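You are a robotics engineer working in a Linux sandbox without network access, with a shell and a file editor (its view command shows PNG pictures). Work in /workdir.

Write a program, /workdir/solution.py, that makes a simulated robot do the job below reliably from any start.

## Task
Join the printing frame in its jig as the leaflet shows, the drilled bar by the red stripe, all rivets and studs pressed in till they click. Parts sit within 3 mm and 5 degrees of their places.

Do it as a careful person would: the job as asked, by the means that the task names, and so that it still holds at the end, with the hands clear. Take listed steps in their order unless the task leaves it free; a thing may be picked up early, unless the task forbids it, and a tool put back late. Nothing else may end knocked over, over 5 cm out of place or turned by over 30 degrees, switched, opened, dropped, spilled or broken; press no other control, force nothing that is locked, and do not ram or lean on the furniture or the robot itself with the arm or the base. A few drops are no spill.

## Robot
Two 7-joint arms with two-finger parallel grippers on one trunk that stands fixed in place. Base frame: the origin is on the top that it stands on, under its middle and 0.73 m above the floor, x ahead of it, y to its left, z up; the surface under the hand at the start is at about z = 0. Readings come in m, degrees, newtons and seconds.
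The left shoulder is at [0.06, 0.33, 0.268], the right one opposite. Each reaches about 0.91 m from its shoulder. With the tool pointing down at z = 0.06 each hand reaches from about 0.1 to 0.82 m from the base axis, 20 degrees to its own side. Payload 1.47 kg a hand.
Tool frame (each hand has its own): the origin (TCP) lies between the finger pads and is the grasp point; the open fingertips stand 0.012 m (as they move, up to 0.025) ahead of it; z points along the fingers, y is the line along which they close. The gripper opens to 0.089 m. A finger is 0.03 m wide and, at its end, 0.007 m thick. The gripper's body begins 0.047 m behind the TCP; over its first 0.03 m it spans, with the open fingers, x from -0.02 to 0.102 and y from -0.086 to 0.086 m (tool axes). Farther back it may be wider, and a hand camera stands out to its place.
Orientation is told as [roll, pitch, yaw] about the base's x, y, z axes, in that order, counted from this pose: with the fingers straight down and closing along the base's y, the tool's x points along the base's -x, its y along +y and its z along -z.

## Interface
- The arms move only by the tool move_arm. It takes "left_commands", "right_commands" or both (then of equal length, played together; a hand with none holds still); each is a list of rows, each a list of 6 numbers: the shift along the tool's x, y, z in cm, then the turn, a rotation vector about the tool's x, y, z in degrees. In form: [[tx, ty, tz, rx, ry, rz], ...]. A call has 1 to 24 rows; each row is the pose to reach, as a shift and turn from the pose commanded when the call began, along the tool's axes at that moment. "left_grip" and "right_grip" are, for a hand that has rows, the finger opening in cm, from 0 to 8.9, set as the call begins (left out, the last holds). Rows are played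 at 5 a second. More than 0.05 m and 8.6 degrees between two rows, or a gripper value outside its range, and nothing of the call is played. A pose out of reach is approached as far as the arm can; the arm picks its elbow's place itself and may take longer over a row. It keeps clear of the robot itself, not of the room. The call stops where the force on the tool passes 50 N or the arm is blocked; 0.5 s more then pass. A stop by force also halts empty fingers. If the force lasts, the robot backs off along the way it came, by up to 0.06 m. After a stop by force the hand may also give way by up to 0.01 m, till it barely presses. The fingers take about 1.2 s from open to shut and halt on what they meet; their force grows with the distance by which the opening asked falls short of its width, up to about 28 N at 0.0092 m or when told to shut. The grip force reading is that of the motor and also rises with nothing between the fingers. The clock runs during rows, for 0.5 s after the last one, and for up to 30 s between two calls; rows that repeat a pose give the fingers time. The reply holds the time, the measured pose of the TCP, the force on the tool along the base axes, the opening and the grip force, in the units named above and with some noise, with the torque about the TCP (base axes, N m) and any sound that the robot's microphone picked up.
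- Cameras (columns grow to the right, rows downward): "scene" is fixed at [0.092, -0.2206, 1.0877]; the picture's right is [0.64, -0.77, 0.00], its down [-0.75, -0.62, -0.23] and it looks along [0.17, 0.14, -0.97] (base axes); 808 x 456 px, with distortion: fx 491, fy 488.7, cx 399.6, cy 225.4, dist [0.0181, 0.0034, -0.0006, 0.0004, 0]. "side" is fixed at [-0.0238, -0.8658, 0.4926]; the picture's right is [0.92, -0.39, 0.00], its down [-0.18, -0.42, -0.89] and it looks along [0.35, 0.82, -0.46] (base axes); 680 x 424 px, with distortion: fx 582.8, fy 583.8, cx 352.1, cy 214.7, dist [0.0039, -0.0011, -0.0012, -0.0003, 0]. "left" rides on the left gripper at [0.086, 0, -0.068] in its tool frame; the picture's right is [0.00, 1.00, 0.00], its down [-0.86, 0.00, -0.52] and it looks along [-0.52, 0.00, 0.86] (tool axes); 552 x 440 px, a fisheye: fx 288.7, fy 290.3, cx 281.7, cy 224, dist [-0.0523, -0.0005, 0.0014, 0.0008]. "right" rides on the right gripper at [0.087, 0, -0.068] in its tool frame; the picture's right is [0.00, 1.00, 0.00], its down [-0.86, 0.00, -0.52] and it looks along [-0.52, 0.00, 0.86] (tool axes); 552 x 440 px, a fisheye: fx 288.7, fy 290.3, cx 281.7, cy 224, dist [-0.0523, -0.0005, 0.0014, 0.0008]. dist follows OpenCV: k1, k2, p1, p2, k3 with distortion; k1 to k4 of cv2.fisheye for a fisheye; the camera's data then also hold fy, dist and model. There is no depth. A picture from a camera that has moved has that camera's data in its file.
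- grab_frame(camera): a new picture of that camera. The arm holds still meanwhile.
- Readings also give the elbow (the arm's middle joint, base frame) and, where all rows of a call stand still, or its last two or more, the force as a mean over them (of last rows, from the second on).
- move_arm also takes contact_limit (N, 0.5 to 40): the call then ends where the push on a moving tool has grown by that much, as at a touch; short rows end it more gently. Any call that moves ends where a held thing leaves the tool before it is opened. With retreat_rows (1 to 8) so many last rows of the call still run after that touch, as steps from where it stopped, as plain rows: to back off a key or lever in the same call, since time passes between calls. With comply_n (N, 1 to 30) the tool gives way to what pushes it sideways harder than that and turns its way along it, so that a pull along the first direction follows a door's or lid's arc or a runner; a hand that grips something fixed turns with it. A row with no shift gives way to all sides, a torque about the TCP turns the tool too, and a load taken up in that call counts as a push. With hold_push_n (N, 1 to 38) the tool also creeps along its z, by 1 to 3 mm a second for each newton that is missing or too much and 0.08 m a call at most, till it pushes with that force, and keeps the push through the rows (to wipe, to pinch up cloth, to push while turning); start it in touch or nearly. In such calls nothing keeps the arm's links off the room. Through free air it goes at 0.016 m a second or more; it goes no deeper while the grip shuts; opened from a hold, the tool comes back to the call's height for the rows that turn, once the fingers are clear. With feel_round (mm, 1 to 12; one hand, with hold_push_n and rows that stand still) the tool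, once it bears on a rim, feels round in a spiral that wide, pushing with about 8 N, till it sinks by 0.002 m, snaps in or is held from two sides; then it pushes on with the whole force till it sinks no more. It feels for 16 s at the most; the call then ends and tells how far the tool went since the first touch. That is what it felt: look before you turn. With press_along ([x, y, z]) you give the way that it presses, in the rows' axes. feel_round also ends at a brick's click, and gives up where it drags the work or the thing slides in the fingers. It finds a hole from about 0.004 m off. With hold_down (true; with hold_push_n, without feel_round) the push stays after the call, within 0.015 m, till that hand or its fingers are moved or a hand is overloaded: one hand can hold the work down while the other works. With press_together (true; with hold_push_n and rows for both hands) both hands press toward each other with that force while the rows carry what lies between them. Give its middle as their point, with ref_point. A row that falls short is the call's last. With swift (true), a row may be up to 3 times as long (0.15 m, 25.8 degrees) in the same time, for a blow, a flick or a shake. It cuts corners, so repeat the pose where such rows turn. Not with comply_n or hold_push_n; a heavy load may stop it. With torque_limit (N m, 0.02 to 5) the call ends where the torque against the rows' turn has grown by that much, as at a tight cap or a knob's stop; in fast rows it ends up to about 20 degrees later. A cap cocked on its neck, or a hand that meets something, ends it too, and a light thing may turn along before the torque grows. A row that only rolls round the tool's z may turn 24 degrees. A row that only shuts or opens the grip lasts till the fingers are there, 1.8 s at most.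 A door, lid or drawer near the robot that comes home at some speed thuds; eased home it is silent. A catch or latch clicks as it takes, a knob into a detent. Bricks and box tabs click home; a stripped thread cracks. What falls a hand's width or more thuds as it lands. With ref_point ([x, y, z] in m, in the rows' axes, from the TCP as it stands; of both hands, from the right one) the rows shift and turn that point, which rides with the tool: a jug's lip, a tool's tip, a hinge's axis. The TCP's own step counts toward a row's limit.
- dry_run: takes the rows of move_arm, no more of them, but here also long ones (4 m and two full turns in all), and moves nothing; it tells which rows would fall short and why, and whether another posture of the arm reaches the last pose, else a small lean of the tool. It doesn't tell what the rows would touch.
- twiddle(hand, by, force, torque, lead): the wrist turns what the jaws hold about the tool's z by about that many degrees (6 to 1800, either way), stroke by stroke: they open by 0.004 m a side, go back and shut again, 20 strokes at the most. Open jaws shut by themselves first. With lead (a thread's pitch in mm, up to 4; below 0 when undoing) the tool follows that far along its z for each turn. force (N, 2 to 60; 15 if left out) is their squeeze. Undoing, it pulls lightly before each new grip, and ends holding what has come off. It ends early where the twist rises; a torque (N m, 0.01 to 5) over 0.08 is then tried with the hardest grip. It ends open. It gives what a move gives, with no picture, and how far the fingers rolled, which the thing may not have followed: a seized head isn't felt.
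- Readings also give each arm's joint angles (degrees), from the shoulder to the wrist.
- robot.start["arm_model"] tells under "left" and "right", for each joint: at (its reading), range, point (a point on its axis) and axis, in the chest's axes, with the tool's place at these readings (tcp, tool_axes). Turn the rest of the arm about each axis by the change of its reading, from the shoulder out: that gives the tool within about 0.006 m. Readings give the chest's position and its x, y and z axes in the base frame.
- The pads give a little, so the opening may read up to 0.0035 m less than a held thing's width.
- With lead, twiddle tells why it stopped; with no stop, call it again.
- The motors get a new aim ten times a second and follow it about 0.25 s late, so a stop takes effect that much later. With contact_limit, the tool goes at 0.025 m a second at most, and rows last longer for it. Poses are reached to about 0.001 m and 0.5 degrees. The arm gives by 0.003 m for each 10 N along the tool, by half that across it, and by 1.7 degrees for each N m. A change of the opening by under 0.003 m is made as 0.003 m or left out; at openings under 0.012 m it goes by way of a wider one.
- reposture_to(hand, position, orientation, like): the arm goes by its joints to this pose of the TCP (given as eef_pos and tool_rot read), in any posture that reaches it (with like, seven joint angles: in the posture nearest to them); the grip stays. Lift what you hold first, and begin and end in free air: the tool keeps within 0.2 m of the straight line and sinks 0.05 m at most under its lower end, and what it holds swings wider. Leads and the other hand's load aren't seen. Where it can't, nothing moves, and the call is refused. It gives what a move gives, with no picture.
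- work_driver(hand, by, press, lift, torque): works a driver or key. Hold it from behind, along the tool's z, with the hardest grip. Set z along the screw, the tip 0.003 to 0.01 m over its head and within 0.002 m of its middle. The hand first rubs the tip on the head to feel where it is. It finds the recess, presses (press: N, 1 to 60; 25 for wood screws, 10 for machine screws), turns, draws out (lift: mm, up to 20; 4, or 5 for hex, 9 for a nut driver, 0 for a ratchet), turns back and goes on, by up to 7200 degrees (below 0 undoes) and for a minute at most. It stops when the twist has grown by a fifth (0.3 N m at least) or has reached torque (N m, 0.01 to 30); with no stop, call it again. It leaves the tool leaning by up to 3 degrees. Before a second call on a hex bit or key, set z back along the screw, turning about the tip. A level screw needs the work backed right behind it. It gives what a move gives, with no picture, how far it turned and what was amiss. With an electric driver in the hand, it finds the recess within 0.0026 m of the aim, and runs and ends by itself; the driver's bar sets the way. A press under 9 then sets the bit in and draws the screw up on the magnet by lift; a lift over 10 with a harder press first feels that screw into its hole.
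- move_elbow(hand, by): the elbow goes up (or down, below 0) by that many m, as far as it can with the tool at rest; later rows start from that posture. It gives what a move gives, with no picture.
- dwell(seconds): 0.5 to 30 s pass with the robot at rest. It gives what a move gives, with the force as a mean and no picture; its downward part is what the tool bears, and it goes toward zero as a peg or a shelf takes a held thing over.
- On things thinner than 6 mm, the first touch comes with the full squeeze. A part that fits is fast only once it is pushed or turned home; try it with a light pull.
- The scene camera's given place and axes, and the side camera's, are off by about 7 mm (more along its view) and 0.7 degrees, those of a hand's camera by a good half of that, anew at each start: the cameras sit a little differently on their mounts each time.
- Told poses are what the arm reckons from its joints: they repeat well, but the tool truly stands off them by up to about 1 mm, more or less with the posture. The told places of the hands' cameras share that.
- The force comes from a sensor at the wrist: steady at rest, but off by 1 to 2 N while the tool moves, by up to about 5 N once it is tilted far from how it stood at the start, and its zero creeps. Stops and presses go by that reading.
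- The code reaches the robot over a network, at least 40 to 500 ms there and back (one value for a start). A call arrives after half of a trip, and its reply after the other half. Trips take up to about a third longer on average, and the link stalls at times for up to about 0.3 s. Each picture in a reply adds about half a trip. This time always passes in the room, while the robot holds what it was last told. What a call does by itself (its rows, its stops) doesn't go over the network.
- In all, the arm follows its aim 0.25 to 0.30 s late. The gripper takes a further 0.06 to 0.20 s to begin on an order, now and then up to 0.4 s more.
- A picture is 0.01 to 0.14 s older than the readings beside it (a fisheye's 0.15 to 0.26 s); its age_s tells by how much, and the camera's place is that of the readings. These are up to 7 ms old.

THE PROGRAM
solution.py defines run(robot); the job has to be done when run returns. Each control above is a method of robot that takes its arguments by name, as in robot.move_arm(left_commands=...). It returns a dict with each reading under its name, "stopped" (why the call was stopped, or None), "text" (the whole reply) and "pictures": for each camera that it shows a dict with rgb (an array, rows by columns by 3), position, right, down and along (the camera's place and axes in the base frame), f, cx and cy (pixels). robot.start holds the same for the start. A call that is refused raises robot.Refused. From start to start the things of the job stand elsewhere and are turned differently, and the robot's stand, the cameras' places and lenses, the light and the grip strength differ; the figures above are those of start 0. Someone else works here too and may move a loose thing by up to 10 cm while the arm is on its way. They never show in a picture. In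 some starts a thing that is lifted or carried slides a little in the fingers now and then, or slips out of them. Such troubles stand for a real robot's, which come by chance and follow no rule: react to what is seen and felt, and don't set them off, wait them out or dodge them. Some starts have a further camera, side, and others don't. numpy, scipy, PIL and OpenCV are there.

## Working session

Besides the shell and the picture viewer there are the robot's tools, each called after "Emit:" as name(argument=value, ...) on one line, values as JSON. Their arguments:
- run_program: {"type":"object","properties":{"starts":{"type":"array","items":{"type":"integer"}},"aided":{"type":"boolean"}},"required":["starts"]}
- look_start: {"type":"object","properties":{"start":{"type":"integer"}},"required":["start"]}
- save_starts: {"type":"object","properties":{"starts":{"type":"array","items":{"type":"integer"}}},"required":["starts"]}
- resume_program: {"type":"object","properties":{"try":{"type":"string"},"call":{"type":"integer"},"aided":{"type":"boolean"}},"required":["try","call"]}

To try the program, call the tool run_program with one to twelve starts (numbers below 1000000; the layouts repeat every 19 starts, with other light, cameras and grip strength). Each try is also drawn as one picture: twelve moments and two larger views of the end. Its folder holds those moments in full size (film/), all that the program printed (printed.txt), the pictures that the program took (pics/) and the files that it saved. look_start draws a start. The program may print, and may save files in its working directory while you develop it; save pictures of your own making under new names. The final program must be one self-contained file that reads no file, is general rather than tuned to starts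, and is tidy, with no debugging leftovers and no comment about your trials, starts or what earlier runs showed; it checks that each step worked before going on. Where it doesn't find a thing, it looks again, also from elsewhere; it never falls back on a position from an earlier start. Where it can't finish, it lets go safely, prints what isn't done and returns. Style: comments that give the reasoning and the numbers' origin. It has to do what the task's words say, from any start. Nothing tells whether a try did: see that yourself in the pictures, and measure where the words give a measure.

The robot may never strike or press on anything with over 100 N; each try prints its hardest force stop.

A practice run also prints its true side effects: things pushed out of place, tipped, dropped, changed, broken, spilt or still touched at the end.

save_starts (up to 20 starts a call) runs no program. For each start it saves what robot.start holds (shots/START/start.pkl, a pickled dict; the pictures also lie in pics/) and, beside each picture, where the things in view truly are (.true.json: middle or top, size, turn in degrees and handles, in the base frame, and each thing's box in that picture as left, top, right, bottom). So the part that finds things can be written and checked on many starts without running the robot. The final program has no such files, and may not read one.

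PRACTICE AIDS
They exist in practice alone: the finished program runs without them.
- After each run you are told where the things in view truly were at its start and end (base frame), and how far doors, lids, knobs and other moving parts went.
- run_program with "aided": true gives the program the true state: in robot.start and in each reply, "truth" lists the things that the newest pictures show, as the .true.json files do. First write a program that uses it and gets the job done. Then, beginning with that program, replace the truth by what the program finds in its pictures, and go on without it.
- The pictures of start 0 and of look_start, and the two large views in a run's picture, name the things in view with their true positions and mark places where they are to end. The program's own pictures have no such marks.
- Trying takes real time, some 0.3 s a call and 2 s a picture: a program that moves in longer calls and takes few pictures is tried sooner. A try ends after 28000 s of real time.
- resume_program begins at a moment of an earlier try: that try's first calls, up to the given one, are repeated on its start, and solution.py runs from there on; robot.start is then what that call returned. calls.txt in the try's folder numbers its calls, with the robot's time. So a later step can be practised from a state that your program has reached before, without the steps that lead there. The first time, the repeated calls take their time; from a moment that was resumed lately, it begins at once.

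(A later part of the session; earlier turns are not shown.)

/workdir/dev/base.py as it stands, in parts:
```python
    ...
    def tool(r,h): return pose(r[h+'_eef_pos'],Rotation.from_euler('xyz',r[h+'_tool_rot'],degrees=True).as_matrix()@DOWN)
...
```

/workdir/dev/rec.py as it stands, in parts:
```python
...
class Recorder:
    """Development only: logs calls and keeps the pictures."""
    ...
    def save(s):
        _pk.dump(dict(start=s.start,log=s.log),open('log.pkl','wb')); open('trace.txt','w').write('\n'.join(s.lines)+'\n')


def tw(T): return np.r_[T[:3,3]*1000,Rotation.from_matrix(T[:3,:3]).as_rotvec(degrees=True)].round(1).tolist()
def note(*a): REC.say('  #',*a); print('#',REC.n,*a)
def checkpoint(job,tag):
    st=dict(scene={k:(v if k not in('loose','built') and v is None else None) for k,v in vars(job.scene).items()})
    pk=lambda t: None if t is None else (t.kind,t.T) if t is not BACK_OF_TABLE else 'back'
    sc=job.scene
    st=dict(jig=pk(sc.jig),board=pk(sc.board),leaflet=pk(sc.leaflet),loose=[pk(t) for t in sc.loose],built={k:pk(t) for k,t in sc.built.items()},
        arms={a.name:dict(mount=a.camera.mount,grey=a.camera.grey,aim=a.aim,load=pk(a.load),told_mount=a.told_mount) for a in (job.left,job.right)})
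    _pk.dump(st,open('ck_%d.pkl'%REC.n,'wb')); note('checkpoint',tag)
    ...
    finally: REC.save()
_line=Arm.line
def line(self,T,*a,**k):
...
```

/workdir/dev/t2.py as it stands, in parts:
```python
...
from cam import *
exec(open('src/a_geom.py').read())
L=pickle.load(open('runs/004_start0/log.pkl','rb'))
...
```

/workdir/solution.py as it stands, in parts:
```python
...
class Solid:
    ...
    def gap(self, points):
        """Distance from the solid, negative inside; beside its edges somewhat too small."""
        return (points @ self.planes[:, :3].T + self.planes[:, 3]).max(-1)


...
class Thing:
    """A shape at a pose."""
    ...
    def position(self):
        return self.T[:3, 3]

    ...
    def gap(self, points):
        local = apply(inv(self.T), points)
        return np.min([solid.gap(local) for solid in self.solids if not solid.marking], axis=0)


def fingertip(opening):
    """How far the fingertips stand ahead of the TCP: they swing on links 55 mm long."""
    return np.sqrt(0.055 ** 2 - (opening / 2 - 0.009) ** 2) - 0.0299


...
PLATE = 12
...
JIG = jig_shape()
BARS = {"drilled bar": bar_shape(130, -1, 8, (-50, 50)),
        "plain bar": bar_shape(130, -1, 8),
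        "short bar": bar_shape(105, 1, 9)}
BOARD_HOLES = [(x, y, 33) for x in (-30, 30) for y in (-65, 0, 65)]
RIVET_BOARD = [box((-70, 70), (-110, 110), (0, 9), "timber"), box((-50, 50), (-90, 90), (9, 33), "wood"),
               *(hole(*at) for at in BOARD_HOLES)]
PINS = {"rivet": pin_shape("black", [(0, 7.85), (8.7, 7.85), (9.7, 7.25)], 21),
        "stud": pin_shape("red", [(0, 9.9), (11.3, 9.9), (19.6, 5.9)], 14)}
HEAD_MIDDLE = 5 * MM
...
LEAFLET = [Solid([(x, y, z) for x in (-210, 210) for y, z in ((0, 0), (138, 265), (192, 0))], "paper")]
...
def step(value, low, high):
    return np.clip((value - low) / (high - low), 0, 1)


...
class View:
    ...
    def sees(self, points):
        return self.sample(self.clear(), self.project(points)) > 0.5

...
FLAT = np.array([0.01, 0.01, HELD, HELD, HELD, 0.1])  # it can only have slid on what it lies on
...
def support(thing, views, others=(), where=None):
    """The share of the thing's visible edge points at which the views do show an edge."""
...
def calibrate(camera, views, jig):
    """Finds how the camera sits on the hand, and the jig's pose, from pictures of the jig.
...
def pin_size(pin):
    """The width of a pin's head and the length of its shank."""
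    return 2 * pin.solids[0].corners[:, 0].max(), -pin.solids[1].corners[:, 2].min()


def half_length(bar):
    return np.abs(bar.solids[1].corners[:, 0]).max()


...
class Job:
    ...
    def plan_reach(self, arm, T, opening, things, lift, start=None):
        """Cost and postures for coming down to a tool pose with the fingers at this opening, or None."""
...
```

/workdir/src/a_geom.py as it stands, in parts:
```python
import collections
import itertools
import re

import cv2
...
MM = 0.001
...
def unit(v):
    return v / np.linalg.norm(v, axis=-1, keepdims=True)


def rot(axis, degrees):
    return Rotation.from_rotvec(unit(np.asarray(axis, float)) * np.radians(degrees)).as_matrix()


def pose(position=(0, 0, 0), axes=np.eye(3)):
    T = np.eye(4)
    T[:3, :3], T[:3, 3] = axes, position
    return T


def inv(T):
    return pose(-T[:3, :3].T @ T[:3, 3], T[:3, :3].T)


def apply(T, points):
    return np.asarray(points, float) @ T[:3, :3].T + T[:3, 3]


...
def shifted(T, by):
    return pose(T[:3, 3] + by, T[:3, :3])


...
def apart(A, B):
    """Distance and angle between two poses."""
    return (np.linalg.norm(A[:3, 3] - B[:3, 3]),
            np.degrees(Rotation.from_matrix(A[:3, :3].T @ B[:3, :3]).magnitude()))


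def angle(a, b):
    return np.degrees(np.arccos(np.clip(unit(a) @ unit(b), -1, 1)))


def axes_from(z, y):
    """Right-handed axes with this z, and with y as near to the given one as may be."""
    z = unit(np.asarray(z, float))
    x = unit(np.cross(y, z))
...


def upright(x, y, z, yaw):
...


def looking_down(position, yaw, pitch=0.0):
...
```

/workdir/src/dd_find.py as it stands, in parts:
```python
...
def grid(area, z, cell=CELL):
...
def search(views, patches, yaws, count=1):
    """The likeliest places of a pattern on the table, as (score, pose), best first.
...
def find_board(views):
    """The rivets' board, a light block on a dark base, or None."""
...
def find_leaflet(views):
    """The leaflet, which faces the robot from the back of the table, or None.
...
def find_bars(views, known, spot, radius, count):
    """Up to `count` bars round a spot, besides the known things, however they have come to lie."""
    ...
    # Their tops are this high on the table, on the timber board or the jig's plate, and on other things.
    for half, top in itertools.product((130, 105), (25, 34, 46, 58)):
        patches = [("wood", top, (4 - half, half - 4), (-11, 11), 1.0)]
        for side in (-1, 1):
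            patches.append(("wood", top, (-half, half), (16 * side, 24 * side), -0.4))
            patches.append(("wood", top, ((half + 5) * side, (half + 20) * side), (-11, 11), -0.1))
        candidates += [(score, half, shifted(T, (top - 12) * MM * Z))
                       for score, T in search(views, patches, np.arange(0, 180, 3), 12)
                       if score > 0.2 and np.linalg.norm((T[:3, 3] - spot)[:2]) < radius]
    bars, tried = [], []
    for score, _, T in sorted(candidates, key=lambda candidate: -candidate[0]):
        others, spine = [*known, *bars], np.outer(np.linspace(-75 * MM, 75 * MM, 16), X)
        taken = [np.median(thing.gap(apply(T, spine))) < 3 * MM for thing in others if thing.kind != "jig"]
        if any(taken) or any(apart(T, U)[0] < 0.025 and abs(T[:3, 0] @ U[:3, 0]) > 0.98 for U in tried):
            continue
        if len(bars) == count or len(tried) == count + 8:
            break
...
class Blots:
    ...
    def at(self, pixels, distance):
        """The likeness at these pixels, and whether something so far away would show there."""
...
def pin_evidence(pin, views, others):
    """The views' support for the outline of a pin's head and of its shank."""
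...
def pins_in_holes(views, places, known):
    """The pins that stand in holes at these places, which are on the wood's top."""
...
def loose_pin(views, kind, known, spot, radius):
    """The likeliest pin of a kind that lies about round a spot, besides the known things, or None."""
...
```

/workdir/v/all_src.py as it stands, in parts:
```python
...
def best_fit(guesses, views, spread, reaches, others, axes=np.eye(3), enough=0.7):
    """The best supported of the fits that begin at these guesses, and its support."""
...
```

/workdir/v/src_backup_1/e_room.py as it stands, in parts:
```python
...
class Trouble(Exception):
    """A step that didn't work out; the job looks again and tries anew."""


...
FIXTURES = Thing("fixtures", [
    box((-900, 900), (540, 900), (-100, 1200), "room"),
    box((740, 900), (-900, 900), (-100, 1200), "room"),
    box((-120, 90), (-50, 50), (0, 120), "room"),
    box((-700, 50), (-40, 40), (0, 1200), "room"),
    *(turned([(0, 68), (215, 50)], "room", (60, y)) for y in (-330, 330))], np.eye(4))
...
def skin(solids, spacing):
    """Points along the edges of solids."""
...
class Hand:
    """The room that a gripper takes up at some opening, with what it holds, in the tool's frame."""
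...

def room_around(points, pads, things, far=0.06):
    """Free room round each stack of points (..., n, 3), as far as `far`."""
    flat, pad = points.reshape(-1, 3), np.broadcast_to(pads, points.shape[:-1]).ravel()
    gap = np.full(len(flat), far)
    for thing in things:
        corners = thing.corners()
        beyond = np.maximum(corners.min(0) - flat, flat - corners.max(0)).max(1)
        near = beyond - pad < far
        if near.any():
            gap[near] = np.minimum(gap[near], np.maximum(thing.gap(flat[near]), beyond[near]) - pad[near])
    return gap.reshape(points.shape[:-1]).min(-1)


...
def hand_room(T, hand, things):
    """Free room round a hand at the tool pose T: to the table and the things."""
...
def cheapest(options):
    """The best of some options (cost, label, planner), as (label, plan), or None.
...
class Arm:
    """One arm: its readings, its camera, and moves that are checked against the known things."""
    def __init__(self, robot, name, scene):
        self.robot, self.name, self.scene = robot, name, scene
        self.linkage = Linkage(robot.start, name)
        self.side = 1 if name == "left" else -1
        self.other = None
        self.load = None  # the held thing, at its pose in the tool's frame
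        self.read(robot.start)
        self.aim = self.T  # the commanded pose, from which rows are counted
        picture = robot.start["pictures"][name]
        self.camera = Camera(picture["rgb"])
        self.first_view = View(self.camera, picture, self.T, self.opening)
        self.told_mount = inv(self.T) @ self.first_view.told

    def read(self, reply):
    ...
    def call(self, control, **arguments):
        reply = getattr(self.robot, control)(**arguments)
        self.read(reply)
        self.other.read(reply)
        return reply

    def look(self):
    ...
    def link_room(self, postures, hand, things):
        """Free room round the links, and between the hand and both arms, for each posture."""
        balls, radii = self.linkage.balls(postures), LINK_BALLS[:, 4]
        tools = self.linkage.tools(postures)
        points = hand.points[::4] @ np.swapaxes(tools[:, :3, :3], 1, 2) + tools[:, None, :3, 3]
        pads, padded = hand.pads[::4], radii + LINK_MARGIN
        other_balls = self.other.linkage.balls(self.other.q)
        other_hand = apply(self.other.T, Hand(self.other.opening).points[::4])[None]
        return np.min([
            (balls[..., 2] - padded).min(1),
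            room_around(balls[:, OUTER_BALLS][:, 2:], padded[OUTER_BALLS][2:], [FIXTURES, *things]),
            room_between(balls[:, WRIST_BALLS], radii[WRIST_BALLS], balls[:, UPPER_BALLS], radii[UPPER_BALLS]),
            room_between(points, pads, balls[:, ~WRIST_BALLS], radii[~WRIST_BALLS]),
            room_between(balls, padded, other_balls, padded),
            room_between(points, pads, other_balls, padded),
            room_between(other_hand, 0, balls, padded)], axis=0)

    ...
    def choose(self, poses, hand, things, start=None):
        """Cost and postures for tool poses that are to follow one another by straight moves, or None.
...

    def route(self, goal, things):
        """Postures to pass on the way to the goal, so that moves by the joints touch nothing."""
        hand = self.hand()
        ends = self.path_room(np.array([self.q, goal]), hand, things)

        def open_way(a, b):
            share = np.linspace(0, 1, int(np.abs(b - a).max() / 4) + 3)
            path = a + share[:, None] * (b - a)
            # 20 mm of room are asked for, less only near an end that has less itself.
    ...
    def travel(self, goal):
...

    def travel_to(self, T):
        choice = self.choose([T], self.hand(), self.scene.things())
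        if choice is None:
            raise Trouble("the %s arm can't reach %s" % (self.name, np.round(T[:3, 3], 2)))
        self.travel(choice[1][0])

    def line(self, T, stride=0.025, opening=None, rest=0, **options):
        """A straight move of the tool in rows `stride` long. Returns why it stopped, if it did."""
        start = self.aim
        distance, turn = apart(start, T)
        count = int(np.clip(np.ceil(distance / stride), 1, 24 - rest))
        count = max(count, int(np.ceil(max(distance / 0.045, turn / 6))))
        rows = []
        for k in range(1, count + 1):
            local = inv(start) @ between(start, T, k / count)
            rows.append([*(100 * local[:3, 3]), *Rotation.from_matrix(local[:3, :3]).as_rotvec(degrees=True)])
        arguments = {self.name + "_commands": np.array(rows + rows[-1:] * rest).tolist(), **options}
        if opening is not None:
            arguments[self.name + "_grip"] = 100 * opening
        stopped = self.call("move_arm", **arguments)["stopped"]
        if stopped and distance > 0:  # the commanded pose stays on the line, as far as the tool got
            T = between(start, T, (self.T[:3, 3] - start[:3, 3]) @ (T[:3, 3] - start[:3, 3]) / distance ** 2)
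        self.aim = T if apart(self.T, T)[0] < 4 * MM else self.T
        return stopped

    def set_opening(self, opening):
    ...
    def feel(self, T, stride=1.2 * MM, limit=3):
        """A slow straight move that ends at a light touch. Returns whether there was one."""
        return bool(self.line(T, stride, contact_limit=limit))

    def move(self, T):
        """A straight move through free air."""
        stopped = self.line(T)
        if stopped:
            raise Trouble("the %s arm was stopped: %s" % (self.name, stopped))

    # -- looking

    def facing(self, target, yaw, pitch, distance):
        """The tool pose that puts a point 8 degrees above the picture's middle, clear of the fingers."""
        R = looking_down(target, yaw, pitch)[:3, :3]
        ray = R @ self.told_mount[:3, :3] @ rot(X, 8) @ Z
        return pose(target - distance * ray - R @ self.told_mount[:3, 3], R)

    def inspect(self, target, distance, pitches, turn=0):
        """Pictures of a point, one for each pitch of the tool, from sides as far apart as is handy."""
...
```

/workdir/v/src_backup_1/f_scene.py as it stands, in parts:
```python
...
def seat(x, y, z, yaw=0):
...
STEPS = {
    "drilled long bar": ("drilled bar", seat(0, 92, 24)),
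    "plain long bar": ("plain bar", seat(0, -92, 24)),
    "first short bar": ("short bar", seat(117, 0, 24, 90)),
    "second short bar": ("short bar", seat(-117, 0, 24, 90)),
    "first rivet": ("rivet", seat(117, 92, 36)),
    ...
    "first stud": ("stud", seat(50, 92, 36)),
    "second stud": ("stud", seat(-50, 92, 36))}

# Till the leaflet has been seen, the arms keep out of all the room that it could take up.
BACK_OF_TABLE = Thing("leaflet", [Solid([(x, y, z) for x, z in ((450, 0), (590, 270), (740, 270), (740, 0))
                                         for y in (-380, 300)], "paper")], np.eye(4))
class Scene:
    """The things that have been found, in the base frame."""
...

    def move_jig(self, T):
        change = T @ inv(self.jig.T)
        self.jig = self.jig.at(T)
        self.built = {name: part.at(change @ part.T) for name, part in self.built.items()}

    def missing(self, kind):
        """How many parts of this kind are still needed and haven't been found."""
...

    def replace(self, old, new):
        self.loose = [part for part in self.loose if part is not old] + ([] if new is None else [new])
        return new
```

View /workdir/v/a.png

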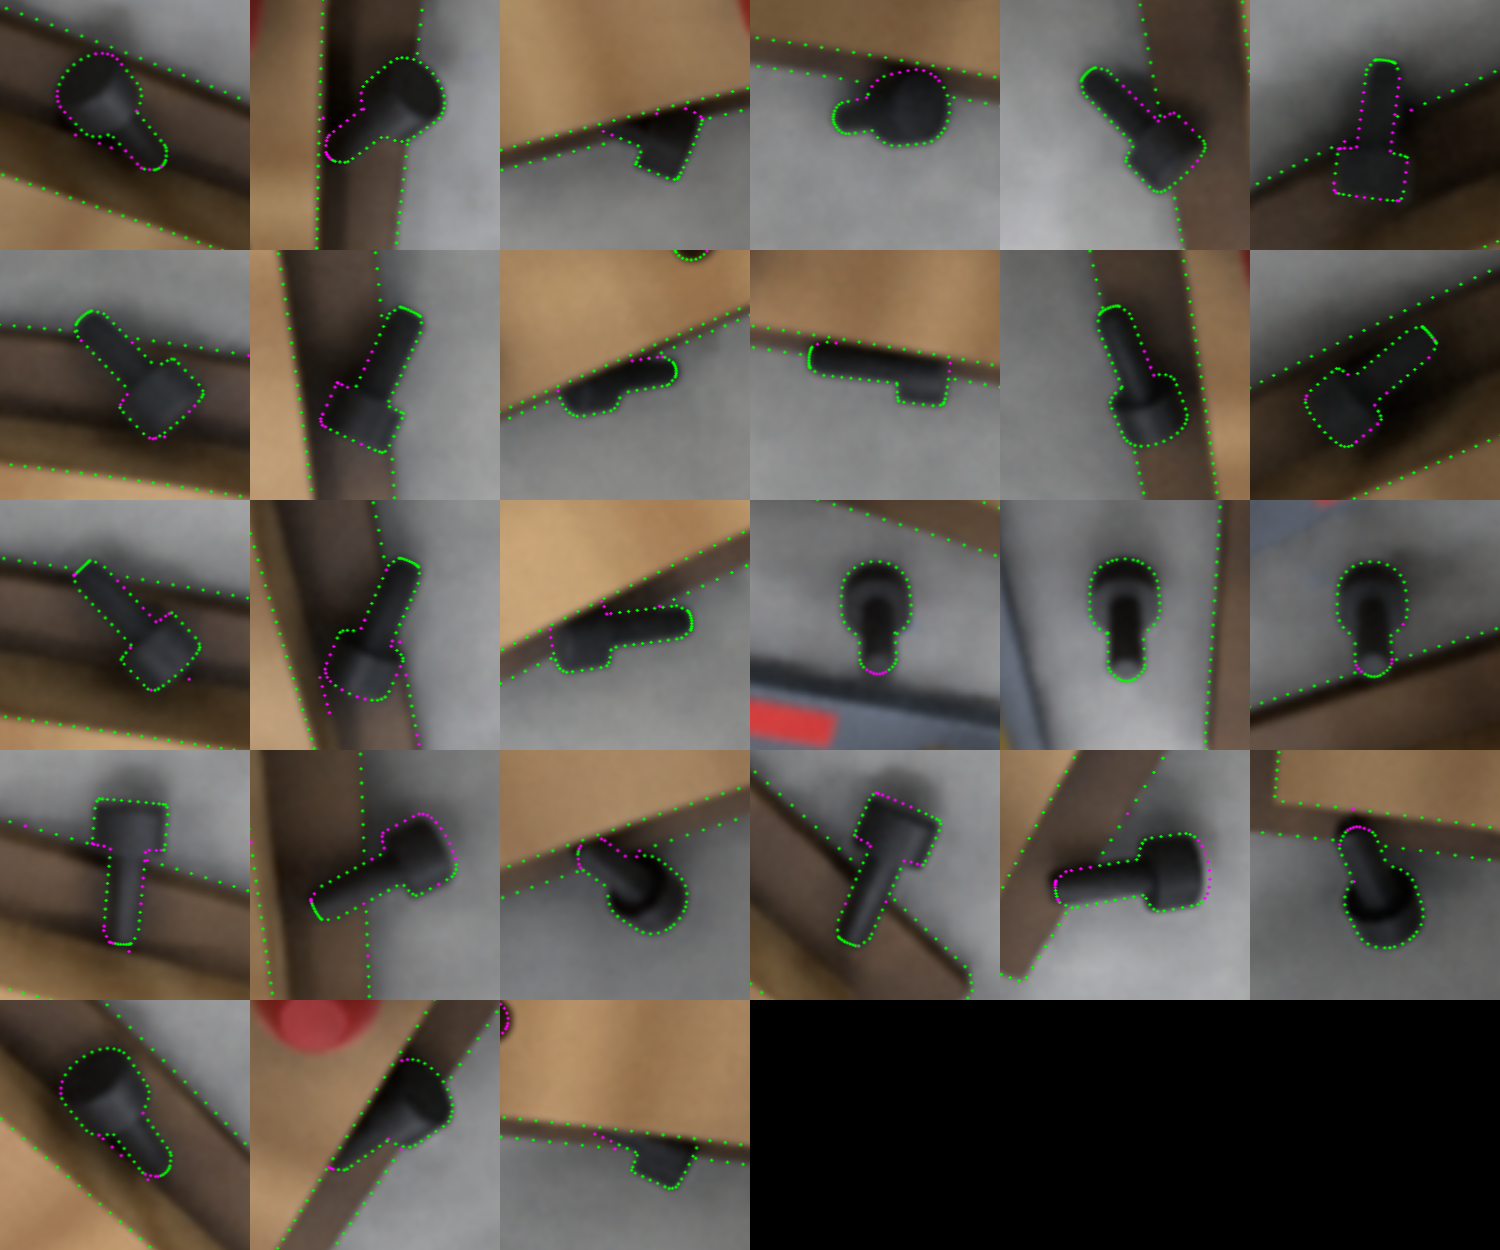

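```bash
cd /workdir; rm src/h_pins.py; cat > src/ff_grips.py <<'EOF'


# ---------------------------------------------------------------------------
# Ways to take a part, and to lay it down again
# ---------------------------------------------------------------------------

# The tool's pose, the opening before and after the fingers shut, and the part in the tool's frame.
Grip = collections.namedtuple("Grip", "T opening width load")

# Places between the pads: across the finger, and back from its tip.
PAD_PLACES = np.array([(x, 0, -depth) for x in np.arange(-13.5, 13.6, 1.5) for depth in np.arange(1.5, 13, 0.75)]) * MM
LEAST_FREE = 9 * MM  # of a held pin's shank must stand clear of the fingers, to go into its hole


def bar_grips(bar):
    """Ways to take a bar from above by two faces, as (cost, grip)."""
    along = bar.T[:3, 0]
    up = unit(Z - (Z @ along) * along)
    # A bar that leans on something rolls square as the fingers shut.
    roll = max((0, 90, 180, 270), key=lambda roll: bar.T[:3, :3] @ rot(X, roll) @ Z @ up)
    level = pose(bar.position, np.column_stack([along, np.cross(up, along), up]) @ rot(X, -roll))
    width = 24 * MM if roll % 180 else 26 * MM
    # The camera sees 95 mm along the bar on its own side, so the grip is that near to an end.
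    # The fingers cover the upper 16 mm; of a bar that has to be rolled over, only 10 mm.
    usual, rise = (0, 3 * MM) if roll else (half_length(bar) - 92 * MM, -4 * MM)
    for end, offset, pitch in itertools.product((1, -1), {usual, 0, -0.035, 0.055}, (0, 12, -12, 24, -24)):
        R = axes_from(-up, np.cross(-up, end * along)) @ rot(Y, pitch)
        tip = bar.position + end * offset * along
        tip[2] = max(tip[2] + rise, 12 * MM) + 15 * MM * abs(R[2, 0])  # the timber board is 9 mm thick
        T = pose(tip - fingertip(width) * R[:, 2], R)
        for opening, cost in ((0.044, 0), (0.035, 0.7)):
            yield cost + abs(pitch) / 12 + 1.5 * (offset != usual), Grip(T, opening, width, bar.at(inv(T) @ level))


def free_shank(shank, head, width, length):
    """How far a pin's tip stands out from the fingers, with its head's middle at a point of the tool's frame."""
    corners = np.array([(x, 0, fingertip(width) - z) for x in (-15 * MM, 15 * MM) for z in (0, 0.04)])
    return length + HEAD_MIDDLE + head @ shank - (corners @ shank).max()


def across_head(shank, slants):
    """Tool axes that shut across a pin, as (cost, axes). A slant is the angle from fingers to shank."""
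    if abs(shank[2]) > 0.9:
        closings = [(0, unit(np.cross(shank, rot(Z, yaw) @ X))) for yaw in range(0, 360, 30)]
    else:
        closings = [(abs(roll) / 12, side * rot(shank, roll) @ unit(np.cross(shank, Z)))
                    for side in (1, -1) for roll in (0, 20, -20)]
    for (cost, closing), slant in itertools.product(closings, slants):
        R = axes_from(rot(closing, slant) @ shank, closing)
        if R[2, 2] < -0.45:
            yield cost, R


def pin_holds(pin, to_insert):
    """Tool axes for a pin, as (cost, axes, width, the points that should lie between the pads)."""
    shank, (width, length) = -pin.T[:3, 2], pin_size(pin)
    head = apply(pin.T, np.outer(HEAD_MIDDLE + np.linspace(-4, 4, 9) * MM, Z))  # it touches along a line
    if to_insert:
        for cost, R in across_head(shank, (0, 20, -20) if shank[2] < -0.9 else range(-66, 67, 11)):
            yield cost + (shank[2] < -0.9) * angle(R[:, 2], shank) / 25, R, width, head
        return
    # Only to lay it down elsewhere; a shank that points up is turned far by a slanting tool.
    for cost, R in across_head(shank, range(-180, 180, 15)):
        yield cost + abs(angle(R[:, 2], shank) - 80) / 30, R, width, head
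    # Along a wall there is no room for a finger beside the head, but there is at the two ends.
    ends = apply(pin.T, np.outer([pin.solids[0].corners[:, 2].max(), -length], Z))
    if abs(shank[2]) < 0.75:
        for side, skew, share in itertools.product((1, -1), (0, 6, -6, 12, -12), (0, 0.5, 1)):
            closing = unit(rot(Z, skew) @ (shank * [1, 1, share]))
            if angle(closing, shank) < 18:
                R = axes_from(closing[2] * closing - Z, side * closing)
                yield 1 + angle(closing, shank) / 20, R, (ends[1] - ends[0]) @ closing, ends


def pin_grips(pin, things, to_insert):
    """Ways to take a pin, as (cost, grip); with `to_insert` only those that leave its shank free."""
    near = [thing for thing in things if thing.gap(pin.position) < 0.06]
    for cost, R, width, points in pin_holds(pin, to_insert):
        middle, places = points.mean(0), PAD_PLACES + fingertip(width) * Z
        on_pad = places[:, None] + (points - middle) @ R
        margin = np.minimum(15 * MM - np.abs(on_pad[..., 0]), fingertip(width) - on_pad[..., 2])
        hold = step(margin, 0.5 * MM, 4 * MM).mean(1)
        costs = np.where(hold > 0.57, 5 * (1 - hold) + np.abs(places[:, 0]) / 0.05, np.inf)
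        if to_insert:
            free = free_shank(-pin.T[:3, 2] @ R, places, *pin_size(pin))
            costs += np.where(free > LEAST_FREE, np.maximum(14 * MM - free, 0) / (3 * MM), np.inf)
        usable = np.flatnonzero(np.isfinite(costs))
        for play, extra in ((11 * MM, 0), (6 * MM, 1)) if len(usable) else ():
            swept = np.vstack([hand_shape(width + play).fingers, hand_shape(width).fingers])
            fingers = middle + (swept - places[usable, None]) @ R.T
            room = np.minimum(fingers[..., 2].min(1), room_around(fingers, 0, near, 4 * MM))
            total = np.where(room > 1.1 * MM, costs[usable] + np.maximum(2 * MM - room, 0) / MM, np.inf)
            if np.isfinite(total.min()):
                T = pose(middle - R @ places[usable[total.argmin()]], R)
                yield cost + extra + total.min(), Grip(T, width + play, width, pin.at(inv(T) @ pin.T))


def bar_rests(load, jig):
    """Tool poses that put a held bar on the jig's plate, as (cost, pose), but for their height.

    The hand can roll by 55 degrees there. That is 12 degrees past the bar's balance, so a bar that
    lay on its side or its back settles a quarter turn nearer to upright.
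    """
    for x, y, yaw, roll in itertools.product((0, 15, -15), (0, 30, -30), (0, 180), (0, 35, -35, 125, -125)):
        T = jig.T @ seat(x, y, 0, yaw) @ pose(axes=rot(X, roll)) @ inv(load.T)
        if T[2, 2] < -0.5:
            yield abs(roll) / 10 + np.hypot(x, y) / 60, T


def pin_rests(load, near, things):
    """Tool poses that put a held pin on a free spot of the table, as (cost, pose), but for their height."""
    spots = grid(((0.22, 0.56), (-0.54, 0.48)), 0.005, 0.03).reshape(-1, 3)
    room = room_around(spots[:, None], 0, [FIXTURES, *things], 0.09)
    costs = (0.09 - room) / 0.02 + np.linalg.norm(spots - near, axis=1) / 0.15
    # A pin that lies on the table has its shank 12 degrees down; it topples into that from near by.
    for k, yaw, rise in itertools.product(np.argsort(costs)[:12:4], range(0, 360, 60), (-12, 0, 20, -35, -55)):
        R = axes_from(rot(Z, yaw) @ rot(Y, -rise) @ X, -Z) @ axes_from(-load.T[:3, 2], Z - 0.02 * X).T
        if R[2, 2] < -0.5:
            yield costs[k] + abs(rise + 12) / 15, pose(spots[k] - R @ load.position, R)
EOF
cat > src/g_job.py <<'EOF'


# ---------------------------------------------------------------------------
# The job
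# ---------------------------------------------------------------------------

ATTEMPTS = 12  # at one step, before the job is given up
# The bars are laid out on the left and the pins on the right; what isn't there is sought all over.
LAID_OUT = {"bars": (0.32, 0.28), "pins": (0.33, -0.34)}
ELSEWHERE = list(itertools.product((0.24, 0.44), (-0.45, -0.15, 0.13, 0.4)))

# How far things may seem off from close by; that takes in the arm's own error in the posture.
SEEN_CLOSE = np.array([3 * MM, 3 * MM, 1.5 * MM, 0.006, 0.006, 0.02])
BAR_BELOW = np.array([5 * MM, 5 * MM, 1 * MM, 0.015, 0.015, 0.03])
PIN_BELOW = np.array([2 * MM, 2 * MM, 0.3 * MM, 0.001, 0.001, 0.01])
BAR_IN_HAND = np.array([4 * MM, 0.3 * MM, 3 * MM, 0.005, 0.08, 0.005])
PIN_IN_HAND = np.array([1 * MM, 0.3 * MM, 0.7 * MM, 0.01, 0.03, 0.01])
PIN_IN_HOLE = np.array([0.5 * MM, 0.5 * MM, 4 * MM, 0.02, 0.02, 0.001])


class Job:
    def __init__(self, robot):
        self.scene = Scene()
        self.left, self.right = self.arms = [Arm(robot, name, self.scene) for name in ("left", "right")]
        self.left.other, self.right.other = self.right, self.left
        self.done = set()
        self.attempts = collections.Counter()
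        self.leads = []  # places to look at again, where a part was lost or laid down
        self.bearings = {}  # the pictures by which each arm's camera was calibrated
        self.in_doubt = False  # whether the jig and what is in it have to be looked over
        self.closed_up = False

    def undone(self):
        return [name for name in STEPS if name not in self.done]

    def work(self):
        """Goes through the steps. After trouble it backs off, looks again and carries on from what it sees."""
        while True:
            name = (self.undone() + ["last look"])[0]
            self.attempts[name] += 1
            if self.attempts[name] > ATTEMPTS:
                return
            checkpoint(self, name)
            try:
                for arm in self.arms:
                    arm.back_off()
                self.get_bearings()
                if self.in_doubt or name not in STEPS:
                    self.look_over()
                if not self.undone():
                    return
                self.do_step(self.undone()[0])
            except Trouble as trouble:
                print("%s: %s" % (name, trouble))
                note('TROUBLE', trouble)
                self.leads += trouble.places
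                self.in_doubt = True

    def do_step(self, name):
        scene, kind = self.scene, STEPS[name][0]
        if name not in scene.built:
            arm = self.holder()
            if arm is None:
                self.make_ready(name)
                arm = self.fetch(name)
            arm.tries += 1
            plan = arm.load.kind == kind and arm.tries < 3 and self.plan_set(arm, arm.load, name)
            if not plan:
                return self.lay_down(arm)
            (self.set_bar if kind in BARS else self.set_pin)(arm, name, *plan[1])
        if kind in PINS:
            self.press_pin(name)
        self.done.add(name)

    def finish(self):
        """Lays down what is still held, and takes both hands away."""
        for arm in self.arms:
            for action in (Arm.back_off, self.lay_down, Arm.park):
                try:
                    if arm.load or action != self.lay_down:
                        action(arm)
                except Trouble as trouble:
                    print("at the end: %s" % trouble)

    def holder(self):
        return next((arm for arm in self.arms if arm.load), None)

    def use(self, arm):
        if not arm.other.parked():
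            arm.other.park()
        return arm

    def arms_for(self, point):
        """Both arms, the one on the point's side first."""
        return self.arms if point[1] > 0 else self.arms[::-1]

    # -- finding

    def find_jig(self, arm, distance, pitches):
        """Finds the jig, wherever it has got to, and returns the pictures of it."""
        scene, turn = self.scene, 11 * sum(self.attempts.values()) - 11
        for y in (None, 0, -0.2, 0.2):
            rough = scene.jig if y is None else find_jig(arm.inspect(np.array([0.33, y, 0]), 0.38, [20], turn))
            if rough:
                views = arm.inspect(rough.position, distance, pitches, turn)
                jig = find_jig(views)
                if jig:
                    scene.move_jig(jig)
                    return views
        raise Trouble("the jig isn't to be seen")

    def get_bearings(self):
        """Learns from the jig how each hand's camera sits, and finds the leaflet in the same pictures."""
        scene = self.scene
        for arm in self.arms:
            if arm.name not in self.bearings:
                views = self.find_jig(self.use(arm), 0.31, (20, -15, 20, 0, 20))
                calibrate(arm.camera, views, scene.jig)
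                self.bearings[arm.name] = views
                if len(self.bearings) == 2:
                    scene.leaflet = find_leaflet(sum(self.bearings.values(), [])) or BACK_OF_TABLE

    def look_over(self):
        """Measures the jig and the parts in it anew. What isn't in its place has to be done again."""
        scene = self.scene
        views = self.find_jig(self.holder() or self.use(self.busiest()), 0.3, (5, 5, 5))
        fastened = any(STEPS[name][0] in PINS for name in self.done)
        for name, part in list(scene.built.items()):
            others = scene.things(but=part)
            if part.kind in BARS:
                inward = -unit((part.position - scene.jig.position) * [1, 1, 0])
                guesses = [part.at(shifted(part.T, by * MM * inward)) for by in (0, 7, 14)]
                seen, share = best_fit(guesses, views, FLAT, (6, 4, 3), others, enough=0.6)
            else:
                guesses = [part.at(shifted(scene.place(name), by * MM * Z)) for by in (0, 5, 10, 15)]
                seen, share = best_fit(guesses, views, PIN_IN_HOLE, (4, 3), others, enough=0.5)
            note('look over', name, tw(inv(part.T) @ seen.T), 'support %.2f' % share)
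            if share > (0.45 if part.kind in BARS else 0.25):
                scene.built[name] = seen
            elif not (fastened and name in self.done):  # what has clicked in doesn't come out again
                del scene.built[name]
                self.done.discard(name)
                self.leads.append(part.position)
                self.closed_up = False
        self.in_doubt = False

    def busiest(self):
        return self.right if self.left.parked() else self.left

    def survey(self, spot, kind, turn):
        """Looks at the table round a spot from four sides, for bars or for pins."""
        scene, radius = self.scene, 0.22
        spot = np.r_[np.clip(spot[:2], (0.2, -0.5), (0.5, 0.45)), 0.02]
        views = self.use(self.arms_for(spot)[0]).inspect(spot, 0.32, (0, 0, 0, 0), turn)
        if kind in BARS:
            scene.forget(BARS, spot, radius)
            count = sum(max(scene.missing(other), 0) for other in BARS)
            scene.loose += find_bars(views, scene.things(), spot, radius, max(count, 1))
        else:
            board = find_board(views)
            if board and np.linalg.norm(board.position - spot) < radius + 0.05:
                scene.board = board
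            scene.loose += self.find_pins(views, spot, radius)
        note('survey', np.round(spot, 2), [(t.kind, tw(t.T)) for t in scene.loose])

    def find_pins(self, views, spot, radius):
        """The pins round a spot, in place of those known there: first the standing ones, then the surest."""
        scene = self.scene
        scene.forget(PINS, spot, radius)
        holes = apply(scene.board.T, np.array(BOARD_HOLES) * MM) if scene.board else []
        pins = pins_in_holes(views, [at for at in holes if np.abs(at - spot)[:2].max() < radius], scene.things())
        for kind in PINS:
            # Something else may have been taken for a pin, so one more than is missing is looked for.
            while sum(pin.kind == kind for pin in pins) <= scene.missing(kind):
                pin = loose_pin(views, kind, scene.things() + pins, spot, radius)
                if pin is None:
                    break
                pins.append(pin)
        return pins

    def seek(self, kind, turn):
        """Looks where parts were lost, and then farther and farther off till one of this kind is known."""
        home = np.array(LAID_OUT["bars" if kind in BARS else "pins"])
        last = self.leads[-1][:2] if self.leads else home
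        spots = [home] + sorted(np.array(ELSEWHERE), key=lambda spot: np.linalg.norm(spot - last))
        while self.leads or not any(part.kind == kind for part in self.scene.loose):
            if not self.leads and not spots:
                raise Trouble("no %s is to be seen" % kind)
            spot = self.leads.pop() if self.leads else spots.pop(0)
            self.leads = [lead for lead in self.leads if np.linalg.norm(lead[:2] - spot[:2]) > 0.08]
            self.survey(spot, kind, turn)

    def inspect_pin(self, arm, pin, turn):
        """The pin, measured from close by and from three sides, as are its neighbours."""
        scene = self.scene
        views = self.use(arm).inspect(pin.position, 0.18, (-12, -12, -12), turn)
        if scene.board and scene.board.gap(pin.position) < 0.06:
            board, share = best_fit([scene.board], views, SEEN_CLOSE, (8, 5, 3), scene.things(but=scene.board))
            note('board', tw(inv(scene.board.T) @ board.T), 'support %.2f' % share)
            if share < 0.45:
                scene.board = None
                scene.forget(PINS, board.position, 0.2)
                raise Trouble("the rivets' board isn't where it was", board.position)
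            scene.board = board
        found = self.find_pins(views, pin.position, 0.045)
        scene.loose = found + scene.loose
        found = [other for other in found if other.kind == pin.kind]
        if not found:
            raise Trouble("a %s isn't where it was" % pin.kind, *[pin.position] * (scene.missing(pin.kind) > 0))
        found = min(found, key=lambda other: np.linalg.norm(other.position - pin.position))
        note('pin', tw(pin.T)[:3], '->', tw(found.T)[:3], np.round(-found.T[:3, 2], 2), np.round(pin_evidence(found, views, scene.things(but=found)), 2))
        return found

    def sight_jig(self, view):
        """The jig's pose as the arm has to take it in the posture of this view."""
        scene = self.scene
        jig, share = best_fit([scene.jig], [view], SEEN_CLOSE, (8, 5, 3, 3), scene.things(but=scene.jig))
        note('jig', tw(inv(scene.jig.T) @ jig.T), 'support %.2f' % share)
        if share < 0.4:
            raise Trouble("the jig isn't where it was")
        return jig.T

    def sight_built(self, view, jig, name, spread):
        """Measures a part in the jig, which this view shows at the pose `jig`. Returns its support."""
        scene = self.scene
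        part, change = scene.built[name], jig @ inv(scene.jig.T)
        others = [thing.at(change @ thing.T) for thing in scene.things(but=part)]
        guesses = [part.at(change @ part.T)] if part.kind in BARS else [
            part.at(shifted(change @ part.T, height * MM * Z)) for height in (2, 8, 14)]
        seen, share = best_fit(guesses, [view], spread, (6, 4, 3), others)
        scene.built[name] = seen.at(inv(change) @ seen.T)
        note('built', name, tw(inv(scene.place(name)) @ scene.built[name].T), 'support %.2f' % share)
        return share

    def sight_hole(self, view, name):
        """The mouth of the hole for a pin, as the arm has to take it in the posture of this view."""
        scene = self.scene
        jig, place, holes = self.sight_jig(view), scene.place(name), []
        for other, bar in list(scene.built.items()):
            if bar.kind in BARS and min(bar.gap(place[:3, 3] - np.outer([6 * MM, 18 * MM], Z))) < 0:
                self.sight_built(view, jig, other, FLAT * 0.1)
                marks = apply(scene.built[other].T, [solid.middle for solid in bar.solids if solid.marking])
                holes.append(marks[np.linalg.norm(marks - place[:3, 3], axis=1).argmin()])
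        # At a corner the pin has to pass the holes of two bars.
        place[:2, 3] = np.mean(holes, axis=0)[:2]
        note('hole', np.round(apply(inv(scene.place(name)), holes) / MM, 1).tolist())
        return jig @ inv(scene.jig.T) @ place

    def sight_load(self, arm):
        """Measures how the held part sits in the fingers, and returns the picture."""
        view, load = arm.look(), arm.load
        view.held = []
        if load.kind in BARS:
            slides = [(0, 0, 0), (0, 0, 5), (0, 0, -5), (0, 6, 0), (8, 0, 0), (-8, 0, 0), (0, 0, 11), (0, 0, -11)]
            spread, reaches, enough, least = BAR_IN_HAND, (14, 8, 5, 3, 3), 0.6, 0.4
        else:
            slides = [(0, 0, 0), (3, 0, 0), (-3, 0, 0), (0, 3, 0)]
            spread, reaches, enough, least = PIN_IN_HAND, (8, 5, 3, 3), 0.4, 0.15
        pad = pose(fingertip(arm.opening) * Z - 8 * MM * Z)  # a part slides on the pads, and pivots there
        guesses = [load.at(view.tool @ pad @ pose((x * MM, 0, z * MM), rot(Y, turn)) @ inv(pad) @ load.T)
                   for x, z, turn in slides]
        seen, share = best_fit(guesses, [view], spread, reaches, self.scene.things(), view.tool[:3, :3], enough)
        note('in hand', np.round((apply(inv(view.tool), seen.position) - load.position) / MM, 1), tw(inv(view.tool) @ seen.T @ inv(load.T))[3:], 'support %.2f' % share)
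        if share < least:
            raise Trouble("the %s has shifted in the fingers" % load.kind)
        arm.load, view.held = seen.at(inv(view.tool) @ seen.T), [seen]
        return view

    # -- taking parts

    def plan_set(self, arm, load, name, start=None):
        """For putting in a held part: (cost, (its pose at its place as it is let go, postures)), or None."""
        things, place = self.scene.things(), self.scene.place(name)
        if load.kind in BARS:
            opening, lift, ways = 0.038, 0.07, [upright(0, 0, 0, yaw) for yaw in (0, 180)]
        else:
            width, length = pin_size(load)
            free = free_shank(-load.T[:3, 2], apply(load.T, HEAD_MIDDLE * Z), width, length)
            if free < LEAST_FREE - 1.5 * MM or abs(load.T[1, 2]) > 0.2:
                return None
            out = max(length - free + 1.5 * MM, 2.5 * MM)  # the last 2 mm are left to the press
            opening, lift, ways = width + 10 * MM, 0.05, [upright(0, 0, out, yaw) for yaw in range(0, 360, 20)]

        def planner(way):
            T = place @ way @ inv(load.T)
            plan = T[2, 2] < -0.3 and arm.plan_reach(T, opening, things, lift, start)
            return plan and (plan[0], (plan[0], (way, plan[1])))

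        best = cheapest((0, None, lambda way=way: planner(way)) for way in ways)
        return best and best[1]

    def plan_take(self, arm, choices, name=None):
        """The best of some (cost, grip, part), as ((grip, part), postures), or None.

        With a step's name, the grip must also serve to put the part in.
        """
        onward = {}

        def planner(grip, part):
            take = arm.plan_reach(grip.T, grip.opening, self.scene.things(but=part), 0.07)
            if not take or name is None:
                return take
            # The way on depends on little but how the part sits in the hand.
            key = tuple(np.round(grip.load.T[:3, 2], 2)) + tuple(np.round(grip.load.position / 0.02))
            if key not in onward:
                onward[key] = self.plan_set(arm, grip.load, name, take[1][0])
            return onward[key] and (take[0] + onward[key][0], take[1])

        return cheapest((cost, (grip, part), lambda way=(grip, part): planner(*way)) for cost, grip, part in choices)

    def fetch(self, name):
        """Takes a part for a step: so that it can be put in, or else so that it can be laid down better."""
        scene, kind, turn = self.scene, STEPS[name][0], 11 * self.attempts[name] - 11
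        self.seek(kind, turn)
        parts = [part for part in scene.loose if part.kind == kind]
        for arm in self.arms_for(parts[0].position):
            self.use(arm)
            if kind in BARS:
                direct = rough = [(cost, grip, bar) for bar in parts for cost, grip in bar_grips(bar)]
            else:
                parts = [self.inspect_pin(arm, parts[0], turn)]
                pin, others = parts[0], scene.things(but=parts[0])
                direct, rough = (((cost, grip, pin) for cost, grip in pin_grips(pin, others, to_insert))
                                 for to_insert in (True, False))
                # The slope of a pin that leans with its shank up can't be measured well enough.
                direct = direct if pin.T[2, 2] > 0.1 else ()
            best = self.plan_take(arm, direct, name) or self.plan_take(arm, rough)
            if best:
                return self.take(arm, *best[0], best[1])
        scene.loose = [part for part in scene.loose if part is not parts[0]] + parts[:1]
        raise Trouble("there is no way to take a %s" % kind)

    def take(self, arm, grip, part, postures):
        scene, others, is_bar = self.scene, self.scene.things(but=part), part.kind in BARS
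        note('take', part.kind, tw(grip.load.T)[:3], np.round(-grip.load.T[:3, 2], 2), 'opening %.1f' % (grip.opening / MM), 'tool', np.round(grip.T[:3, 2], 2))
        arm.set_opening(grip.opening)
        arm.travel(postures[0])
        scene.loose = [other for other in scene.loose if other is not part]
        with losing(part.position):
            if not is_bar:
                arm.ease(shifted(grip.T, 0.04 * Z))
            spread, reaches = (BAR_BELOW, (10, 6, 4, 3)) if is_bar else (PIN_BELOW, (8, 5, 3, 3))
            seen, share = best_fit([part], [arm.look()], spread, reaches, others)
            note('below', np.round((seen.position - part.position) / MM, 1), tw(seen.T @ inv(part.T))[3:], 'support %.2f' % share)
            if share < (0.5 if is_bar else 0.3):
                raise Trouble("the %s isn't where it was" % part.kind)
            turn = Rotation.from_matrix((seen.T @ inv(part.T))[:3, :3]).as_rotvec(degrees=True)[2]
            T = upright(*seen.position[:2], 0, turn) @ shifted(grip.T, -part.position * [1, 1, 0])
            arm.ease(shifted(T, 0.028 * Z))
            # A touch on the last 2 mm is the table, which is a little nearer than it looked.
            if arm.feel(T, 1.5 * MM) and arm.T[2, 3] > T[2, 3] + 2 * MM:
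                raise Trouble("the fingers met something on their way to the %s" % part.kind)
            arm.set_opening(0)
            note('width %.1f of %.1f' % (arm.opening / MM, grip.width / MM))
            if not -4 * MM < arm.opening - grip.width < 2.5 * MM:
                arm.set_opening(grip.opening)
                raise Trouble("the fingers missed the %s" % part.kind)
        off = (inv(arm.T) @ T)[:3, 3] * [1, 0, 1]
        arm.load, arm.tries = grip.load.at(shifted(grip.load.T, off)), 0
        arm.ease(shifted(T, 0.025 * Z), 30)
        arm.move(shifted(T, 0.07 * Z))
        return arm

    def lay_down(self, arm):
        """Lays the held part on a free spot, turned toward the way in which it is best taken."""
        scene, load, things = self.scene, arm.load, self.scene.things()
        opening = arm.opening + (4 * MM if load.kind in BARS else 8 * MM)
        hand, part = hand_shape(opening).points, apply(load.T, skin(load.solids, 10 * MM))
        if load.kind in BARS:
            floor, rests = PLATE * MM, bar_rests(load, scene.jig)
        else:
            floor, rests = 0, pin_rests(load, arm.T[:3, 3] * [1, 1, 0], things)
        options = []
        for cost, T in rests:
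            hand_low, part_low = (apply(T, points)[:, 2].min() for points in (hand, part))
            T = shifted(T, (floor - min(hand_low - 1.2 * MM, part_low)) * Z)
            if room_around(apply(T, part) + 8 * MM * Z, 0, things) > 6 * MM:
                fall = max(part_low - hand_low + 1.2 * MM, 0)
                options.append((cost + fall / (4 * MM), (T, fall), lambda T=T: arm.plan_reach(T, opening, things, 0.06)))
        best = cheapest(options)
        if not best:
            raise Trouble("there is no room to lay down the %s" % load.kind)
        (T, fall), postures = best
        note('lay down', tw(T @ load.T)[:3], np.round(-(T @ load.T)[:3, 2], 2), 'fall %.1f' % (fall / MM), 'tool', np.round(T[:3, 2], 2))
        arm.travel(postures[0])
        arm.ease(shifted(T, 0.02 * Z))
        arm.feel(shifted(T, -2.5 * MM * Z) if fall == 0 else T, 1 * MM)
        note('at', (arm.T[2, 3] - T[2, 3]) / MM)
        lying = arm.let_go(opening)
        if load.kind in BARS:
            self.leads.append(lying.position)
        else:
            scene.loose.insert(0, lying)
        arm.feel(arm.aim @ pose(-0.02 * Z), 2 * MM, 10)
        arm.move(shifted(arm.aim, 0.05 * Z))

    # -- putting parts in

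    def make_ready(self, name):
        """Brings the long bars to where the next part needs them."""
        scene, kind = self.scene, STEPS[name][0]
        if kind == "short bar" and self.attempts[name] > 1:
            for other in LONG_BARS:
                ends = apply(inv(scene.jig.T) @ scene.built[other].T, [0.117 * X, -0.117 * X])
                inward = abs(STEPS[other][1][1, 3]) - np.abs(ends[:, 1]).min()
                if inward > 0:
                    self.shove(other, inward + 1.3 * MM)
        # With the plain bar slid toward the drilled one, the frame's 3.2 mm of play is gone, and
        # the laps' holes are in line.
        if kind in PINS and not self.closed_up:
            self.shove("plain long bar", -3.2 * MM)
            self.closed_up = True

    def shove(self, name, outward):
        """Slides a long bar outward or inward with one of the open fingers, till it bears on something."""
        scene, bar = self.scene, self.scene.built[name]
        for arm in self.arms:
            self.use(arm)
            best = cheapest((cost, grip.T, lambda T=grip.T: arm.plan_reach(T, 0.04, scene.things(), 0.07))
                            for cost, grip in bar_grips(bar))
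            if best:
                break
        else:
            raise Trouble("there is no way to slide the %s" % name)
        T, postures = best
        arm.set_opening(0.04)
        arm.travel(postures[0])
        T = self.sight_jig(arm.look()) @ inv(scene.jig.T) @ T
        way = scene.jig.T[:3, 1] * np.sign(outward * STEPS[name][1][1, 3])
        if arm.feel(T, 3 * MM, 4):
            raise Trouble("the fingers met something beside the %s" % name)
        # The finger starts 7 mm from the bar; 2 mm more make sure of the touch.
        arm.feel(shifted(T, (9 * MM + abs(outward)) * way), 0.6 * MM)
        note('shoved', (arm.T[:3, 3] - T[:3, 3]) @ way / MM)
        arm.move(shifted(arm.aim, -6 * MM * way))
        arm.move(shifted(arm.aim, 0.07 * Z))
        scene.built[name] = bar.at(shifted(bar.T, (abs(outward) - 1 * MM) * way))
        view = arm.look()
        self.sight_built(view, self.sight_jig(view), name, FLAT * 0.3)

    def set_bar(self, arm, name, way, postures):
        scene, short = self.scene, arm.load.kind == "short bar"
        local = STEPS[name][1] @ way
        outward, along = unit(local[:3, 3] * [1, 1, 0]), local[:3, 0]
        arm.travel(postures[0])
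        jig = self.sight_jig(self.sight_load(arm))
        # A short bar has the long ones' square shoulders on its inner side, and the stops' lead-in
        # on the outer. If it lands on something all the same, the next try is a little to the side.
        for out, aside in ((1, 0), (1.7, 1), (1.7, -1), (0, 0)):
            aim = shifted(local, (out * (1 if short else 0.3) * outward + aside * along) * MM)
            arm.ease(shifted(jig @ aim @ inv(arm.load.T), 0.032 * Z))
            jig = self.sight_jig(self.sight_load(arm))
            T = jig @ aim @ inv(arm.load.T)
            if hand_room(T, hand_shape(0.038), scene.things()) < 0 or T[2, 2] > -0.8:
                raise Trouble("the %s has slid too far in the fingers" % name)
            arm.ease(shifted(T, 0.027 * Z))
            arm.feel(shifted(T, -3.5 * MM * Z), limit=5)
            note('down', tw(inv(jig @ local) @ arm.T @ arm.load.T))
            if arm.T[2, 3] < T[2, 3] + 2.5 * MM:
                break
            arm.ease(shifted(arm.aim, 0.015 * Z))
        else:
            raise Trouble("the %s doesn't go down into its place" % name)
        # Long bars are slid out against their stops, which leaves the short ones 1.9 mm of play.
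        slide = 0.2 * MM if short else 3 * MM
        arm.feel(jig @ shifted(local, slide * outward + 0.5 * MM * Z) @ inv(arm.load.T), 0.4 * MM)
        note('slid', tw(inv(jig @ local) @ arm.T @ arm.load.T))
        scene.built[name] = arm.let_go(0.038).at(scene.jig.T @ shifted(local, min(slide, 1.3 * MM) * outward))
        arm.ease(shifted(T, 0.025 * Z))
        arm.move(shifted(T, 0.07 * Z))
        view = arm.look()
        share = self.sight_built(view, self.sight_jig(view), name, FLAT * 0.3)
        if share < 0.55 or apart(scene.built[name].T, scene.jig.T @ local)[0] > 4 * MM:
            del scene.built[name]
            raise Trouble("the %s doesn't lie in its place" % name, T[:3, 3])

    def set_pin(self, arm, name, way, postures):
        scene, (width, length) = self.scene, pin_size(arm.load)
        depth = length - way[2, 3]
        arm.travel(postures[0])
        arm.ease(shifted(scene.place(name) @ way @ inv(arm.load.T), (depth + 12 * MM) * Z))
        hole = self.sight_hole(self.sight_load(arm), name)
        T = hole @ way @ inv(arm.load.T)
        # The tapered tip finds the hole from 2 mm off. The camera can hardly tell how the pin leans
        # between the pads, so further tries go mostly along them.
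        sideways = T[:3, 1] * MM
        along = np.cross(Z, sideways)
        for x, y in ((0, 0), (2.4, 0), (-2.4, 0), (0, 2), (0, -2), (4.8, 0), (-4.8, 0), (7.2, 0), (-7.2, 0)):
            U = shifted(T, x * along + y * sideways)
            arm.ease(shifted(U, (depth + 4 * MM) * Z))
            arm.feel(U, 0.8 * MM)
            sunk = depth - (arm.T[2, 3] - U[2, 3])
            note('tip', (x, y), 'sunk %.1f of %.1f' % (sunk / MM, depth / MM))
            if sunk > min(6 * MM, depth - 1 * MM):
                break
            arm.ease(shifted(U, (depth + 4 * MM) * Z))
        else:
            self.closed_up = False
            raise Trouble("the %s doesn't find its hole" % name)
        scene.built[name] = arm.let_go(width + 10 * MM).at(scene.place(name))
        arm.ease(shifted(U, 0.02 * Z))
        arm.move(shifted(U, 0.05 * Z))
        view = arm.look()
        if self.sight_built(view, self.sight_jig(view), name, PIN_IN_HOLE) < 0.2:
            del scene.built[name]
            raise Trouble("the %s doesn't stand in its hole" % name, T[:3, 3])

    def press_pin(self, name):
        """Presses a pin home with the tips of the shut fingers."""
        scene, pin = self.scene, self.scene.built[name]
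        height = (pin.solids[0].corners[:, 2].max() + fingertip(0)) * Z
        for arm in (self.busiest(), self.busiest().other):
            self.use(arm)
            poses = [looking_down(scene.place(name)[:3, 3] + height, yaw) for yaw in range(0, 360, 30)]
            best = cheapest((0, T, lambda T=T: arm.plan_reach(T, 0, scene.things(but=pin), 0.06)) for T in poses)
            if best:
                break
        else:
            raise Trouble("there is no way to press the %s" % name)
        T, postures = best
        arm.set_opening(0)
        arm.travel(postures[0])
        T = pose(self.sight_hole(arm.look(), name)[:3, 3] + height, T[:3, :3])
        arm.ease(shifted(T, 0.022 * Z))
        if not arm.feel(shifted(T, -3 * MM * Z)):
            del scene.built[name]
            raise Trouble("the %s isn't in its hole" % name, T[:3, 3])
        note('touch', np.round((arm.T[:3, 3] - T[:3, 3]) / MM, 1))
        # A pin stands 1.6 mm proud till it clicks in, which takes up to about 35 N.
        for force in (20, 38, 38):
            arm.line(arm.aim, rest=8, hold_push_n=force)
            clicked, proud = re.search(r"heard:.*(snap|click)", arm.reply["text"]), arm.T[2, 3] - T[2, 3]
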